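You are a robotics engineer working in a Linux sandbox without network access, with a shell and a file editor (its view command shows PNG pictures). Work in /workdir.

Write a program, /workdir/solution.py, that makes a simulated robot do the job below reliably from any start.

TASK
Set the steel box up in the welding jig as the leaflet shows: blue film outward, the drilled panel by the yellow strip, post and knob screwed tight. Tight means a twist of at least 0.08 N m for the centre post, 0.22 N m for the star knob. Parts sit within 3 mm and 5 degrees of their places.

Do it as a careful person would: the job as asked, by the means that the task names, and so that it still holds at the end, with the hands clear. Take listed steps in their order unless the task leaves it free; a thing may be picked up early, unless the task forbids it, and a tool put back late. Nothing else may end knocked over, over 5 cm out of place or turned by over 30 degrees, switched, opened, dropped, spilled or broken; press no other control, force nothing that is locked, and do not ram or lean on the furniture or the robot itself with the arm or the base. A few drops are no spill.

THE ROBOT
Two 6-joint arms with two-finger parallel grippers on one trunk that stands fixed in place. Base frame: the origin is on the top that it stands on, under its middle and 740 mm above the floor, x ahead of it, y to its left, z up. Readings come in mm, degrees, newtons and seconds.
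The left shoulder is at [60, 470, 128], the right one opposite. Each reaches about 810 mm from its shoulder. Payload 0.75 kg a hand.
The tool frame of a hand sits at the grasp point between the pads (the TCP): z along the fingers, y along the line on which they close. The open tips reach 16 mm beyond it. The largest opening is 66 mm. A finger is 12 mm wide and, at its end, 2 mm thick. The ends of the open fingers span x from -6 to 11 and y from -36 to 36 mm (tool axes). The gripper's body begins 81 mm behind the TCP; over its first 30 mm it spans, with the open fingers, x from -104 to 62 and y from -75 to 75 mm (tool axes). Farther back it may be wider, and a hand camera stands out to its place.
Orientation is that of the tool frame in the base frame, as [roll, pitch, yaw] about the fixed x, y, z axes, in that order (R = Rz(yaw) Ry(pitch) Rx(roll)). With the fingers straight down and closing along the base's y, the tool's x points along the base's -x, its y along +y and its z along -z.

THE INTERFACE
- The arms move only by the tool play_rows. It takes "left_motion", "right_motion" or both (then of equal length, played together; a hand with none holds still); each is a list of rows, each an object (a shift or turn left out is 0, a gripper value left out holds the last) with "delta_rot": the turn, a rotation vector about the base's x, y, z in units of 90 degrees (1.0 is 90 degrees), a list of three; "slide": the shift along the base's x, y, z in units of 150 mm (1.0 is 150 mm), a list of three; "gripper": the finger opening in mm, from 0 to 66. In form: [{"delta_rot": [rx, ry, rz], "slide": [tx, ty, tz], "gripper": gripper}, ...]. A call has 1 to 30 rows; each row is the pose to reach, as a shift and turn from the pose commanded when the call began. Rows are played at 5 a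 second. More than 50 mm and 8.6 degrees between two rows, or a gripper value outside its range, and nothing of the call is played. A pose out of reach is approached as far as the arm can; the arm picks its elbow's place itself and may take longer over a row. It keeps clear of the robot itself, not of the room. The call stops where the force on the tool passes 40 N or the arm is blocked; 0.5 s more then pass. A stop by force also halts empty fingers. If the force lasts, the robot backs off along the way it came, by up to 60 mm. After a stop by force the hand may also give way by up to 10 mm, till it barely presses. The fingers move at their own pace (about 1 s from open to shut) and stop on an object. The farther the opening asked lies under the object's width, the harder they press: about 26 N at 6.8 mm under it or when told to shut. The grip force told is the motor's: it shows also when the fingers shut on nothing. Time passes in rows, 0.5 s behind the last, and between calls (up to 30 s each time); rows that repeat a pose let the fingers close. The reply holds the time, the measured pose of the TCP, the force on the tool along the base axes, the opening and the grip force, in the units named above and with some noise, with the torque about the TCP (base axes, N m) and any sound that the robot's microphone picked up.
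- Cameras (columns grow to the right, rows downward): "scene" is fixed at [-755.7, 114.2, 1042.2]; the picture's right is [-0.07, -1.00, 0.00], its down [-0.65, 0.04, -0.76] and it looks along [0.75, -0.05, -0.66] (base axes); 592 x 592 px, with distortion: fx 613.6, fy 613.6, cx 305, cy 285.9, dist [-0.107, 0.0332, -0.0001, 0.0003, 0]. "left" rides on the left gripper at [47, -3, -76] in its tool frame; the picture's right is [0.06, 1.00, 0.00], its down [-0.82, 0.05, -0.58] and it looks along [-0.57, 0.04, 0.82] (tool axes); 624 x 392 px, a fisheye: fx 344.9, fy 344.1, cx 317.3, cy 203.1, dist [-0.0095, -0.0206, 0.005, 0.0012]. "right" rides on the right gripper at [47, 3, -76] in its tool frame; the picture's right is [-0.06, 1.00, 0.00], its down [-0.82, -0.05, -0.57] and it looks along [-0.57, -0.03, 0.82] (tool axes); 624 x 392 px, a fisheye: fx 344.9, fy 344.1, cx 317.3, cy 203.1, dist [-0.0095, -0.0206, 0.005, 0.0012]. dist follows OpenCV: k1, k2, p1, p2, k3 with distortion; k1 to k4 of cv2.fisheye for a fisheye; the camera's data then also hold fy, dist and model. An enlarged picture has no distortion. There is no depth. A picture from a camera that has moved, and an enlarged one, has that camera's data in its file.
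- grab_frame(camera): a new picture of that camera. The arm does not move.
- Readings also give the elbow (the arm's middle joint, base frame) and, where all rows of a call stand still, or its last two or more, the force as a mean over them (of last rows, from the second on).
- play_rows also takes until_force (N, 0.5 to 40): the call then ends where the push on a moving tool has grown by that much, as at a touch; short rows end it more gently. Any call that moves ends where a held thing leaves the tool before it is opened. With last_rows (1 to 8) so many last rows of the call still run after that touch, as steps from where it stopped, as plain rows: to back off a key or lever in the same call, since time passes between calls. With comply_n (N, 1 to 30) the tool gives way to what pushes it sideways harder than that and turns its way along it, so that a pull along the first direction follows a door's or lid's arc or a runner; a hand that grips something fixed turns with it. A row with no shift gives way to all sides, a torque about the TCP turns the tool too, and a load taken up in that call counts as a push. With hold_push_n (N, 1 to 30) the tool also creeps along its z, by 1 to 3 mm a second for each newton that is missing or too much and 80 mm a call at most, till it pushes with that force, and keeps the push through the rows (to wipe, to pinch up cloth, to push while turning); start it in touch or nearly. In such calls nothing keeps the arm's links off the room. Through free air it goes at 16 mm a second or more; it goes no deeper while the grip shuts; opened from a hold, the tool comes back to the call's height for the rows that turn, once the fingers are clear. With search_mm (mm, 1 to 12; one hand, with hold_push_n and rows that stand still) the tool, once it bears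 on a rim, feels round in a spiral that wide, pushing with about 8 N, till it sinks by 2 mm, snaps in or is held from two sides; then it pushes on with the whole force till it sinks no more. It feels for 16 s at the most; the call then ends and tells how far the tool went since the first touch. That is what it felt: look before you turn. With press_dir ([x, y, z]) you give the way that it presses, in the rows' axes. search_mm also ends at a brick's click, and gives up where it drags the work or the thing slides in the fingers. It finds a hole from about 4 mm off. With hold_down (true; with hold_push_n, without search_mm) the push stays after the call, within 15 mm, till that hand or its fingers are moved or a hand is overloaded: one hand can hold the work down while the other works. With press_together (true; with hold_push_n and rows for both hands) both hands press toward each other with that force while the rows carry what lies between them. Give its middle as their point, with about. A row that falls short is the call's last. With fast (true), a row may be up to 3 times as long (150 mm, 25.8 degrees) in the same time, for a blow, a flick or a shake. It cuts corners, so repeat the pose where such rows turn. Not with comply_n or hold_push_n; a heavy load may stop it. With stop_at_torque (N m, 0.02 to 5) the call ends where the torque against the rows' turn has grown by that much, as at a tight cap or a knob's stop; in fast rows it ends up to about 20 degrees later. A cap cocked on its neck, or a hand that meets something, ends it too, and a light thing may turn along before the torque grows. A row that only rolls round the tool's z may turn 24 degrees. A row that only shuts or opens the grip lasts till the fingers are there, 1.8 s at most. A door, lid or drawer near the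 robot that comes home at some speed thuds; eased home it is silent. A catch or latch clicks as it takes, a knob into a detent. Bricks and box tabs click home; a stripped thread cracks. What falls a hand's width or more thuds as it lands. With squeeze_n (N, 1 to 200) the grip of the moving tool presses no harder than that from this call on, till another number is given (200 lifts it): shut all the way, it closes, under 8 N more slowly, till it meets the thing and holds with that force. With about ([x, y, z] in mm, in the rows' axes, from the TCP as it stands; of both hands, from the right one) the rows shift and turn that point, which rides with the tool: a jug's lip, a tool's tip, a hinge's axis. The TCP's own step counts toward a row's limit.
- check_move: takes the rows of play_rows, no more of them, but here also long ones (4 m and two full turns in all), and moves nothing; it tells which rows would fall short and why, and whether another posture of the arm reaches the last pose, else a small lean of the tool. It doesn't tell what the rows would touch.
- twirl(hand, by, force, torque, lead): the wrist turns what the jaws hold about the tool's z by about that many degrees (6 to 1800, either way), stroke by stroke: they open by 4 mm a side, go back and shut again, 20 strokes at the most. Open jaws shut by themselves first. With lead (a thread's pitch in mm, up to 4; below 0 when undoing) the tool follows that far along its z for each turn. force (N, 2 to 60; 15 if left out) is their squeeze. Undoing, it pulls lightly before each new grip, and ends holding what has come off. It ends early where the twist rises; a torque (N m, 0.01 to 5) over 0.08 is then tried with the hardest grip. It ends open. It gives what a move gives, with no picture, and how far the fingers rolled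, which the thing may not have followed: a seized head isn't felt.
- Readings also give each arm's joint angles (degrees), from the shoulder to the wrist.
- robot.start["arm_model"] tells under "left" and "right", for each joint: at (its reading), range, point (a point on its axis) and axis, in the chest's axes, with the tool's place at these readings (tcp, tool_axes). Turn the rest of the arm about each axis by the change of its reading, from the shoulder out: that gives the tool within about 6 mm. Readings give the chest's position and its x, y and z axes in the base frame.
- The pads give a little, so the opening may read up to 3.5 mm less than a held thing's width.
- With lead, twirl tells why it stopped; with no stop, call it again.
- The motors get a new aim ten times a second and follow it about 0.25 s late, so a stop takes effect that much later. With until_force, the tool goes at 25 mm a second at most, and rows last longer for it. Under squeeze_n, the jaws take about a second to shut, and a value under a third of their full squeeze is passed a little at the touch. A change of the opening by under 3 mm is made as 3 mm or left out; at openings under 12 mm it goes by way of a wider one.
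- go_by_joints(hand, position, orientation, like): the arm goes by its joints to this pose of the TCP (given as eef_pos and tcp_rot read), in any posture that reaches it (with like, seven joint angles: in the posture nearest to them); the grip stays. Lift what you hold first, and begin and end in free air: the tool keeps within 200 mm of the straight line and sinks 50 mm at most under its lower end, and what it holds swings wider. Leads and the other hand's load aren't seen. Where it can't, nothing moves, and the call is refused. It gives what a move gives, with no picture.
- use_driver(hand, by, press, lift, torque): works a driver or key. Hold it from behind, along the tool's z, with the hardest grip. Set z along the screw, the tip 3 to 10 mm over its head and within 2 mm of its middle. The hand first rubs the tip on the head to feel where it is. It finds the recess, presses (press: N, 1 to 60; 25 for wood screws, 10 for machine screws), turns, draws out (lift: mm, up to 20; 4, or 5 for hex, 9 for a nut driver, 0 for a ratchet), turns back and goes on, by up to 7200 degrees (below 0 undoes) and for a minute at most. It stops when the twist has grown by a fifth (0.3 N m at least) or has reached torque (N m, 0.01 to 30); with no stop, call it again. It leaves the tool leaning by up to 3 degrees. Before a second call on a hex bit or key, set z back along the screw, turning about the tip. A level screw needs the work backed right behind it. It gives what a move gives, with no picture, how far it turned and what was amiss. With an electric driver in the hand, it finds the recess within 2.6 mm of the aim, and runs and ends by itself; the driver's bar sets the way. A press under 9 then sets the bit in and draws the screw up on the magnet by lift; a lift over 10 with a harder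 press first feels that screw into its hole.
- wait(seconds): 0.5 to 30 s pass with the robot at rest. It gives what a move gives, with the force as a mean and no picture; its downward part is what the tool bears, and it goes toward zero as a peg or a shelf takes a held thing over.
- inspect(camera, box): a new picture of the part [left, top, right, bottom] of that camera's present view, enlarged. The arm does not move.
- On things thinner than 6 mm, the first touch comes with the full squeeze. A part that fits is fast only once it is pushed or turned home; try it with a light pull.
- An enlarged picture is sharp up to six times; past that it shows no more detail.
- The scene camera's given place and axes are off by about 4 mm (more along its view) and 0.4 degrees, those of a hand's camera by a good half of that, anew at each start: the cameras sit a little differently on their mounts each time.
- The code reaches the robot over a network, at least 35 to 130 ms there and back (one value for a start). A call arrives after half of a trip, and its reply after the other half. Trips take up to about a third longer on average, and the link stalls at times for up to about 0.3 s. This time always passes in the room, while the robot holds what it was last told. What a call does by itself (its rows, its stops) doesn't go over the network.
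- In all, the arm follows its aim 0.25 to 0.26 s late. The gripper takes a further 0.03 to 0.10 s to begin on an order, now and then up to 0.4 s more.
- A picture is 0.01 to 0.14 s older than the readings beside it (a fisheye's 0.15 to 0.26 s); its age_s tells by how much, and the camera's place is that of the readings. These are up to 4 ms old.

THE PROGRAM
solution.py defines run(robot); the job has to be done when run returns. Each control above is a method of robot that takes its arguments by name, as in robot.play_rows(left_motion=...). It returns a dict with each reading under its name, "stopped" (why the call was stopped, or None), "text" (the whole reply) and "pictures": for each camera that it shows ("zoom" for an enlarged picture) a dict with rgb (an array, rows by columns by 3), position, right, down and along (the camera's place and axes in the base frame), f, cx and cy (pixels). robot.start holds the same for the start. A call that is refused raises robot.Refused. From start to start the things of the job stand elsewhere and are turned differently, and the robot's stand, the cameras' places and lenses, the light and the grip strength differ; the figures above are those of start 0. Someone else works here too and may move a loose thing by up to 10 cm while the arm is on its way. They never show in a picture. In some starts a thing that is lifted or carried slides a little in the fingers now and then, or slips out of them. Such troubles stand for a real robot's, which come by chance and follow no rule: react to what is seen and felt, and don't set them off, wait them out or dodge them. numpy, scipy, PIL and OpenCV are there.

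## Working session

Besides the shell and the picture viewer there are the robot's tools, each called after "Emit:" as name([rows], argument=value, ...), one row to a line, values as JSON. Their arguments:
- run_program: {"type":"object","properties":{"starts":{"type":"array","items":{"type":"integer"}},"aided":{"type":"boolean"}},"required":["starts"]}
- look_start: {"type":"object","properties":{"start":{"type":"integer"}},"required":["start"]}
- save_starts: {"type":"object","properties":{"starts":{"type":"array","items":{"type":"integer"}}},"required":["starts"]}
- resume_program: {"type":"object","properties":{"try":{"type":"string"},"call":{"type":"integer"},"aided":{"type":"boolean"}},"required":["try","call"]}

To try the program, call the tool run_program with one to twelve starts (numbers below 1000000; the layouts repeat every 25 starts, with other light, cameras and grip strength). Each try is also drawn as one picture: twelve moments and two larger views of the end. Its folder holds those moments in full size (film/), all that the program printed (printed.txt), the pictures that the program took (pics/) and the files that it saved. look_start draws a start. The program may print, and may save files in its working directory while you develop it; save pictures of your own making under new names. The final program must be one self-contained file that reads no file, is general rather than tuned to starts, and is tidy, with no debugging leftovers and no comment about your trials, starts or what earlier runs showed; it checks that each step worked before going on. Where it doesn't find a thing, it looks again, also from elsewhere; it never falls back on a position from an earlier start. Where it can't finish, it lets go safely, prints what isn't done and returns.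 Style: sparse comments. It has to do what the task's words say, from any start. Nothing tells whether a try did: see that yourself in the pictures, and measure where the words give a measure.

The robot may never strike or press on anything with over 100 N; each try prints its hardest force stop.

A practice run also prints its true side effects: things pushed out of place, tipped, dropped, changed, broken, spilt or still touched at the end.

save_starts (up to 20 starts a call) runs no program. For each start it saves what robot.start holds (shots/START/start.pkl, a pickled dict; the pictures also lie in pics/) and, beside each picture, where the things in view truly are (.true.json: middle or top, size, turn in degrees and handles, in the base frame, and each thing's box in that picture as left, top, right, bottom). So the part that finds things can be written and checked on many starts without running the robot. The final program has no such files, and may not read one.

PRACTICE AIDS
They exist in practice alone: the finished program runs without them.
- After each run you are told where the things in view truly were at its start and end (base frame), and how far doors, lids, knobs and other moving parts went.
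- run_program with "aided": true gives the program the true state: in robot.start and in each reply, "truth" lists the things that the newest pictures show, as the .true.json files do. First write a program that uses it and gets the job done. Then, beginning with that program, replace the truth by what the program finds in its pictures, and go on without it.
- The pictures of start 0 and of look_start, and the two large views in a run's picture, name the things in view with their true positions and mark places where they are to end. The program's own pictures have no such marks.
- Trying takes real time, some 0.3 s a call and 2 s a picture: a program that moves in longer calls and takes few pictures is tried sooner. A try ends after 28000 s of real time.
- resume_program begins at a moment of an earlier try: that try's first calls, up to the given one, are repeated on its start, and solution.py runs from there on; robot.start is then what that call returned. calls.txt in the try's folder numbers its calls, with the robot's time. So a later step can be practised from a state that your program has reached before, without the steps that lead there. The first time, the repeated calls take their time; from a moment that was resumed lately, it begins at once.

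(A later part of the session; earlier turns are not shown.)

Emit:
resume_program(try="079_start267", call=70, aided=true)

```text
start 267: the program ran to its end; ended at 109 s after 2 calls; force stops 0; side effects: wj post is still touched; picture: runs/081_start267/film.png
truly, at the start (base frame, mm): slotted block middle [95.0, 178.0, 14.0], turned -44.0 degrees; drilled side panel middle [477.0, 472.0, 45.0], turned -31.0 degrees; slotted block middle [251.0, 17.0, 14.0], turned -115.0 degrees; short side panel middle [453.0, 433.0, 45.0], turned -31.0 degrees; slotted block middle [202.0, 78.0, 14.0], turned -41.0 degrees; long side panel middle [500.0, 512.0, 45.0], turned -31.0 degrees; slotted block middle [115.0, 14.0, 14.0], turned -58.0 degrees; short side panel middle [429.0, 393.0, 45.0], turned -31.0 degrees; purge ring middle [663.0, 273.0, 7.0], turned -152.0 degrees; top cover middle [278.0, -169.0, 15.0], turned -25.0 degrees; thrust washer middle [780.0, 228.0, 5.0], turned 59.0 degrees; centre post middle [656.0, 429.0, 70.0], turned -127.0 degrees; star knob middle [516.0, 247.0, 12.0], turned 86.0 degrees; panel rack middle [465.0, 453.0, 14.0], turned -121.0 degrees; leaflet middle [517.0, 50.0, 133.0], turned -135.0 degrees; peg board middle [611.0, 370.0, 12.0], turned -127.0 degrees
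truly, at the end (base frame, mm): slotted block middle [95.0, 178.0, 14.0], turned -44.0 degrees; drilled side panel middle [477.0, 472.0, 45.0], turned -31.0 degrees; slotted block middle [251.0, 17.0, 14.0], turned -115.0 degrees; short side panel middle [453.0, 433.0, 45.0], turned -31.0 degrees; slotted block middle [202.0, 78.0, 14.0], turned -41.0 degrees; long side panel middle [500.0, 512.0, 45.0], turned -31.0 degrees; short side panel middle [429.0, 393.0, 45.0], turned -31.0 degrees; purge ring middle [663.0, 273.0, 7.0], turned -152.0 degrees; top cover middle [278.0, -169.0, 15.0], turned -25.0 degrees; thrust washer middle [780.0, 228.0, 5.0], turned 59.0 degrees; centre post middle [655.0, 430.0, 95.0], turned -127.0 degrees; star knob middle [516.0, 247.0, 12.0], turned 86.0 degrees; peg board middle [610.0, 370.0, 12.0], turned -127.0 degrees; panel rack middle [465.0, 453.0, 14.0], turned -121.0 degrees; leaflet middle [517.0, 50.0, 133.0], turned -135.0 degrees
t: 108.5
left_eef_pos: [654.6, 429.0, 99.9]
left_tcp_rot: [179.1, 15.3, 179.1]
left_force: [1.4, -0.2, -3.3]
left_moment: [0.05, -0.03, -0.02]
left_opening: 15.0
left_grip_force: 21.2
left_joint angles: [4.6, 41.8, 0.0, 51.9, -2.0, 71.2, 4.2]
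left_elbow: [304.0, 451.1, 311.9]
right_eef_pos: [394.7, -469.9, 202.1]
right_tcp_rot: [179.9, -1.2, 179.8]
right_force: [-0.2, 0.8, -0.4]
right_moment: [-0.01, 0.04, 0.0]
right_opening: 66.0
right_grip_force: 0.0
right_joint angles: [0.0, -3.7, 0.0, 99.3, 0.1, 85.6, 0.1]
right_elbow: [100.0, -470.1, 431.1]
left joints allow a turn about the tool's z of: [180.0, -170.0]
chest position: [0.2, 0.0, 128.0]
chest axes: [[1.0, 0.0, 0.0], [0.0, 1.0, 0.0], [0.0, 0.0, 1.0]]
[('centre post', [655.0, 430.0, 95.0], 0), ('peg board', [610.0, 370.0, 12.0], 0)]
[('centre post', [655.0, 430.0, 95.0], 0), ('peg board', [610.0, 370.0, 12.0], 0)]
```

Emit:
resume_program(try="079_start267", call=72, aided=true)

```text
start 267: the program ran to its end; ended at 111 s after 2 calls; force stops 0; side effects: wj post is still touched; picture: runs/082_start267/film.png
truly, at the start (base frame, mm): slotted block middle [95.0, 178.0, 14.0], turned -44.0 degrees; drilled side panel middle [477.0, 472.0, 45.0], turned -31.0 degrees; slotted block middle [251.0, 17.0, 14.0], turned -115.0 degrees; short side panel middle [453.0, 433.0, 45.0], turned -31.0 degrees; slotted block middle [202.0, 78.0, 14.0], turned -41.0 degrees; long side panel middle [500.0, 512.0, 45.0], turned -31.0 degrees; slotted block middle [115.0, 14.0, 14.0], turned -58.0 degrees; short side panel middle [429.0, 393.0, 45.0], turned -31.0 degrees; purge ring middle [663.0, 273.0, 7.0], turned -152.0 degrees; top cover middle [278.0, -169.0, 15.0], turned -25.0 degrees; thrust washer middle [780.0, 228.0, 5.0], turned 59.0 degrees; centre post middle [656.0, 429.0, 70.0], turned -127.0 degrees; star knob middle [516.0, 247.0, 12.0], turned 86.0 degrees; panel rack middle [465.0, 453.0, 14.0], turned -121.0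 degrees; leaflet middle [517.0, 50.0, 133.0], turned -135.0 degrees; peg board middle [611.0, 370.0, 12.0], turned -127.0 degrees
truly, at the end (base frame, mm): slotted block middle [95.0, 178.0, 14.0], turned -44.0 degrees; drilled side panel middle [477.0, 472.0, 45.0], turned -31.0 degrees; short side panel middle [453.0, 433.0, 45.0], turned -31.0 degrees; long side panel middle [500.0, 512.0, 45.0], turned -31.0 degrees; short side panel middle [429.0, 393.0, 45.0], turned -31.0 degrees; purge ring middle [663.0, 273.0, 7.0], turned -152.0 degrees; top cover middle [278.0, -169.0, 15.0], turned -25.0 degrees; thrust washer middle [780.0, 228.0, 5.0], turned 59.0 degrees; centre post middle [637.0, 405.0, 71.0], turned -119.0 degrees; star knob middle [516.0, 247.0, 12.0], turned 86.0 degrees; peg board middle [596.0, 346.0, 12.0], turned -128.0 degrees; panel rack middle [465.0, 453.0, 14.0], turned -121.0 degrees; leaflet middle [517.0, 50.0, 133.0], turned -135.0 degrees
t: 110.7
left_eef_pos: [630.9, 403.7, 116.2]
left_tcp_rot: [178.1, 13.3, 167.1]
left_force: [-5.5, 0.9, -0.1]
left_moment: [0.07, -0.02, 0.01]
left_opening: 6.5
left_grip_force: 21.2
left_joint angles: [6.8, 37.3, 0.0, 56.6, -0.5, 72.8, -5.8]
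left_elbow: [288.0, 443.1, 330.9]
right_eef_pos: [394.7, -469.9, 202.1]
right_tcp_rot: [179.9, -1.2, 179.8]
right_force: [-0.2, 0.8, -0.4]
right_moment: [-0.01, 0.04, 0.0]
right_opening: 66.0
right_grip_force: 0.0
right_joint angles: [0.0, -3.7, 0.0, 99.3, 0.1, 85.6, 0.1]
right_elbow: [100.0, -470.1, 431.1]
left joints allow a turn about the tool's z of: [170.0, -180.0]
chest position: [0.2, 0.0, 128.0]
chest axes: [[1.0, 0.0, 0.0], [0.0, 1.0, 0.0], [0.0, 0.0, 1.0]]
stopped in row 5 (left hand): the held thing left the tool; the commanded pose is now the measured one
[('centre post', [637.0, 405.0, 71.0], 5), ('peg board', [596.0, 346.0, 12.0], 0)]
[('centre post', [637.0, 405.0, 71.0], 5), ('peg board', [596.0, 346.0, 12.0], 0)]
```

```bash
cd /workdir; cp backups/final4.py solution.py; sed -n 125,230p src/i_world.py
```

```text
                options.append((abs(distance - 390) / 5 + max(0, -45 - bearing) - room, spot))
        for _, spot in sorted(options, key=lambda o: o[0]):
            spots += [spot] * all(norm(spot - other) > 80 for other in spots)
        return spots


class Obstacles:
    def __init__(self, things, feet, table=0.0):
        self.table = table
        frames, halves, rounds = [], [], []
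        for thing in things + [feet]:
            for T, half, is_round in thing.shape.solids:
                frames.append(thing.T @ T)
                halves.append(half)
                rounds.append(is_round)
        frames = np.array(frames)
        self.R, self.centre = frames[:, :3, :3], frames[:, :3, 3]
        self.half, self.round = np.array(halves), np.array(rounds)
        self.extent = (np.abs(self.R) @ self.half[..., None])[..., 0]
        self.foreign = np.arange(len(frames)) < len(frames) - len(feet.shape.drums)

    def distance(self, balls, table=True, among=True, limit=40.0):
        """The least gap between the balls and anything else, up to a limit."""
        P, r = balls[:, :3], balls[:, 3]
        least = min(limit, float((P[:, 2] - r).min()) - self.table) if table else limit
        reach = self.extent + limit + r.max()
        near = ((self.centre - reach < P.max(0)) & (self.centre + reach > P.min(0))).all(1) & among
        for k in np.flatnonzero(near):
            close = (np.abs(P - self.centre[k]) < reach[k]).all(1)
            if close.any():
                Q = np.abs((P[close] - self.centre[k]) @ self.R[k])
                if self.round[k]:
                    Q = np.stack([np.hypot(Q[:, 0], Q[:, 1]), 0 * Q[:, 0], Q[:, 2]], 1)
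                Q -= self.half[k]
                d = np.linalg.norm(np.maximum(Q, 0), axis=1) + np.minimum(Q.max(1), 0)
                least = min(least, float((d - r[close]).min()))
        return least

    def around(self, T, balls, **options):
        return self.distance(np.hstack([apply(T, balls[:, :3]), balls[:, 3:]]), **options)

    def around_arm(self, q, shoulder):
        points = chain(q, shoulder)[0]
        links = [with_radius(np.linspace(points[1], points[2], 9)[2:], 42),
                 with_radius(np.linspace(points[2], points[3], 9), 48)]
        return self.distance(np.vstack(links), among=self.foreign)


def raised(T, height, shoulder):
    """The pose at least so high, drawn in where the arm is too short for it."""
    T = shifted(T, Z * max(0.0, height - T[2, 3]))
    w = T[:3, 3] - HAND * T[:3, 2] - shoulder
    room = math.sqrt(max(585 ** 2 - w[2] ** 2, 0))
    return shifted(T, -unit(w * (1, 1, 0)) * max(0.0, norm(w[:2]) - room))


def route(arm, obstacles, start, end, balls, margin=14.0, escapes=2):
    """Corners in joint space of a free way between two postures, or None. It also keeps over any low stray thing."""
    def clearance(q):
        T = arm.model.tool(q, arm.load)
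        lowest = apply(T, balls[:, :3])[:, 2].min()
        return vec(obstacles.around(T, balls), obstacles.around_arm(q, arm.shoulder), lowest - 28)

    def passable(a, b, widening=4):
        n = math.ceil(max(np.abs(b - a) * (0.55, 0.55, 0.45, 0.25, 0.25, 0.15)))
        first, last = clearance(a) - 1, clearance(b) - 1
        for s in np.random.default_rng(0).permutation(np.linspace(0, 1, n + 2)[1:-1]):
            needed = np.minimum(first + widening * n * s, last + widening * n * (1 - s)).clip(max=margin)
            if (clearance(a + (b - a) * s) < needed).any():
                return False
        return True

    def escape(q):
        T = forward(q, arm.shoulder)
        directions = [-T[:3, 2]] + [rz(a) @ X + Z / 2 for a in range(0, 360, 45)]
        near = [backward(shifted(T, 35 * d), arm.shoulder) for d in directions]
        near = [p for p in near if arm.slack(p) > 0 and passable(q, p, 0)]
        return max(near, key=lambda p: clearance(p).min(), default=q)

    def over(q, height):
        return backward(raised(forward(q, arm.shoulder), height, arm.shoulder), arm.shoulder)

    def hub(q, height):
        middle = backward(pose(arm.afield(0, 320) + Z * height, downward(0)), arm.shoulder)
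        return vec(q[0], *middle[1:5], q[5])

    ways = [[]]
    for height in (110, 140, 175, 215, 260, 330):
        a, b = over(start, height), over(end, height)
        ways += [[b], [a], [a, b]]
    for height in (215, 260, 330):
        a, b = over(start, height), over(end, height)
        ways += [[a, hub(start, height), b], [a, hub(end, height), b], [a, hub(start, height), hub(end, height), b],
                 [hub(start, height), hub(end, height)]]
    for way in ways:
        if all(arm.slack(q) > min(1, arm.slack(start), arm.slack(end)) - 0.5 for q in way):
            corners = [start] + [q for q in way if min(norm(q - start), norm(q - end)) > 0.01] + [end]
            if all(clearance(q).min() >= margin for q in corners[1:-1]) and all(map(passable, corners, corners[1:])):
                return corners[1:]
    if not escapes:
        return None
    a, b = (escape(q) if clearance(q)[:2].min() < 25 else q for q in (start, end))
    way = route(arm, obstacles, a, b, balls, margin, escapes - 1)
    return way and [a] + way + [end]
```

```bash
cd /workdir; python3 - <<'E'
import glob,re,collections,numpy as np,os
R=collections.defaultdict(list)
for d in sorted(glob.glob('runs/0[4-7]*_start*')):
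    if not os.path.exists(d+'/calls.txt'): continue
    c=open(d+'/calls.txt').read().splitlines()
    if len(c)<600: continue
    n=sum('inspect' in l for l in c)
    R[d[5:8]+(' dev' if os.path.exists(d+'/say.txt') else ' clean')].append(n)
for k,v in R.items():
    if len(v)>5: print(k,sorted(v))
E
for f in runs/0[4-8]*_start*/say.txt; do awk -v f=$f '/MOUNTED centre post/{exit} /held thing left/{print f": "substr($0,1,60)}' $f; done; grep -n "def new_post" -A14 src/d_things.py
```

```text
041 dev [13, 13, 18, 18, 18, 18, 18, 18, 18, 18, 21, 25]
042 dev [18, 18, 18, 18, 18, 18, 18, 18, 21]
043 dev [5, 18, 18, 18, 18, 18, 18, 30, 30]
046 dev [18, 18, 18, 18, 18, 18, 19, 21, 24, 24]
047 dev [1, 18, 18, 18, 18, 18, 18, 18, 19, 20]
049 dev [17, 18, 18, 18, 18, 19, 19, 21, 21, 23]
050 clean [18, 18, 18, 18, 18, 18, 18, 18, 22, 24]
051 dev [18, 18, 18, 18, 18, 18, 18, 19, 20, 21]
052 dev [18, 18, 18, 18, 18, 18, 18, 18, 21, 25]
053 dev [18, 18, 18, 18, 18, 18, 21, 21, 24, 24]
054 dev [5, 13, 18, 18, 18, 18, 18, 21, 21, 24]
065 dev [18, 18, 18, 18, 18, 18, 19, 20, 21, 22]
066 dev [18, 18, 18, 18, 18, 19, 21, 21, 21, 22]
067 dev [18, 18, 18, 18, 18, 19, 19, 21, 21, 21]
068 clean [18, 18, 18, 18, 18, 18, 18, 18, 21, 30]
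069 clean [18, 18, 18, 18, 21, 21, 21, 22, 24]
073 dev [18, 18, 18, 18, 18, 18, 21, 21, 21]
075 dev [18, 18, 18, 18, 18, 18, 18, 18, 19, 26]
076 clean [18, 18, 18, 18, 18, 21, 21, 21, 21, 21]
077 dev [20, 20, 20, 20, 20, 20, 21, 22, 22, 25]
078 dev [18, 18, 18, 18, 18, 19, 19, 19, 21, 21]
079 clean [18, 18, 18, 18, 18, 18, 21, 21, 21, 24]
runs/048_start66/say.txt: 746 v1 REPLY stopped in row 6 (left hand): the held thing le
runs/064_start151/say.txt: 705 v14 REPLY stopped in row 5 (left hand): the held thing l
runs/078_start254/say.txt: 278 v43 REPLY stopped in row 5 (left hand): the held thing l
90:def new_post():
91-    handles = [Handle((0, 0, 56), Y, 16, 9), Handle((0, 0, 50), Y, 16, 3.5, 1)]
92-    return Part("centre post", make_post(), "grey", 0.13, handles, [(UPRIGHT, 1), (ON_END, 360)], 1, FAINT)
93-
94-
95-def new_disc(name, colour, mass, outer, mouth, height):
96-    handles = [Handle((0, 0, height / 2 + 1 + rise), Y, 2 * outer, 4, 0.3 * rise) for rise in range(4)]
97-    handles += [Handle((0, 0, height - rise), Y, 2 * outer, 3, 3) for rise in (1, 2.5)]
98-    disc = Part(name, make_disc(outer, mouth, height), colour, mass, handles, [(UPRIGHT, 1)], 1, FAINT)
99-    disc.reversible = True
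100-    return disc
101-
102-
103-def new_block():
104-    both = (1, -1)
```

```bash
cd /workdir; cmp solution.py backups/cand23.py && cmp solution.py backups/final4.py && echo "same as tested"; python3 lint.py; python3 -c "import solution; print(callable(solution.run))"; grep -c "truth\|#dev\|pickle" solution.py
```

```text
same as tested
undefined names set()
unknown attributes {'play_rows', 'go_by_joints', 'inspect', 'grab_frame', 'wait', '_replace', 'check_move', 'Refused'}
unused set()
True
0
```

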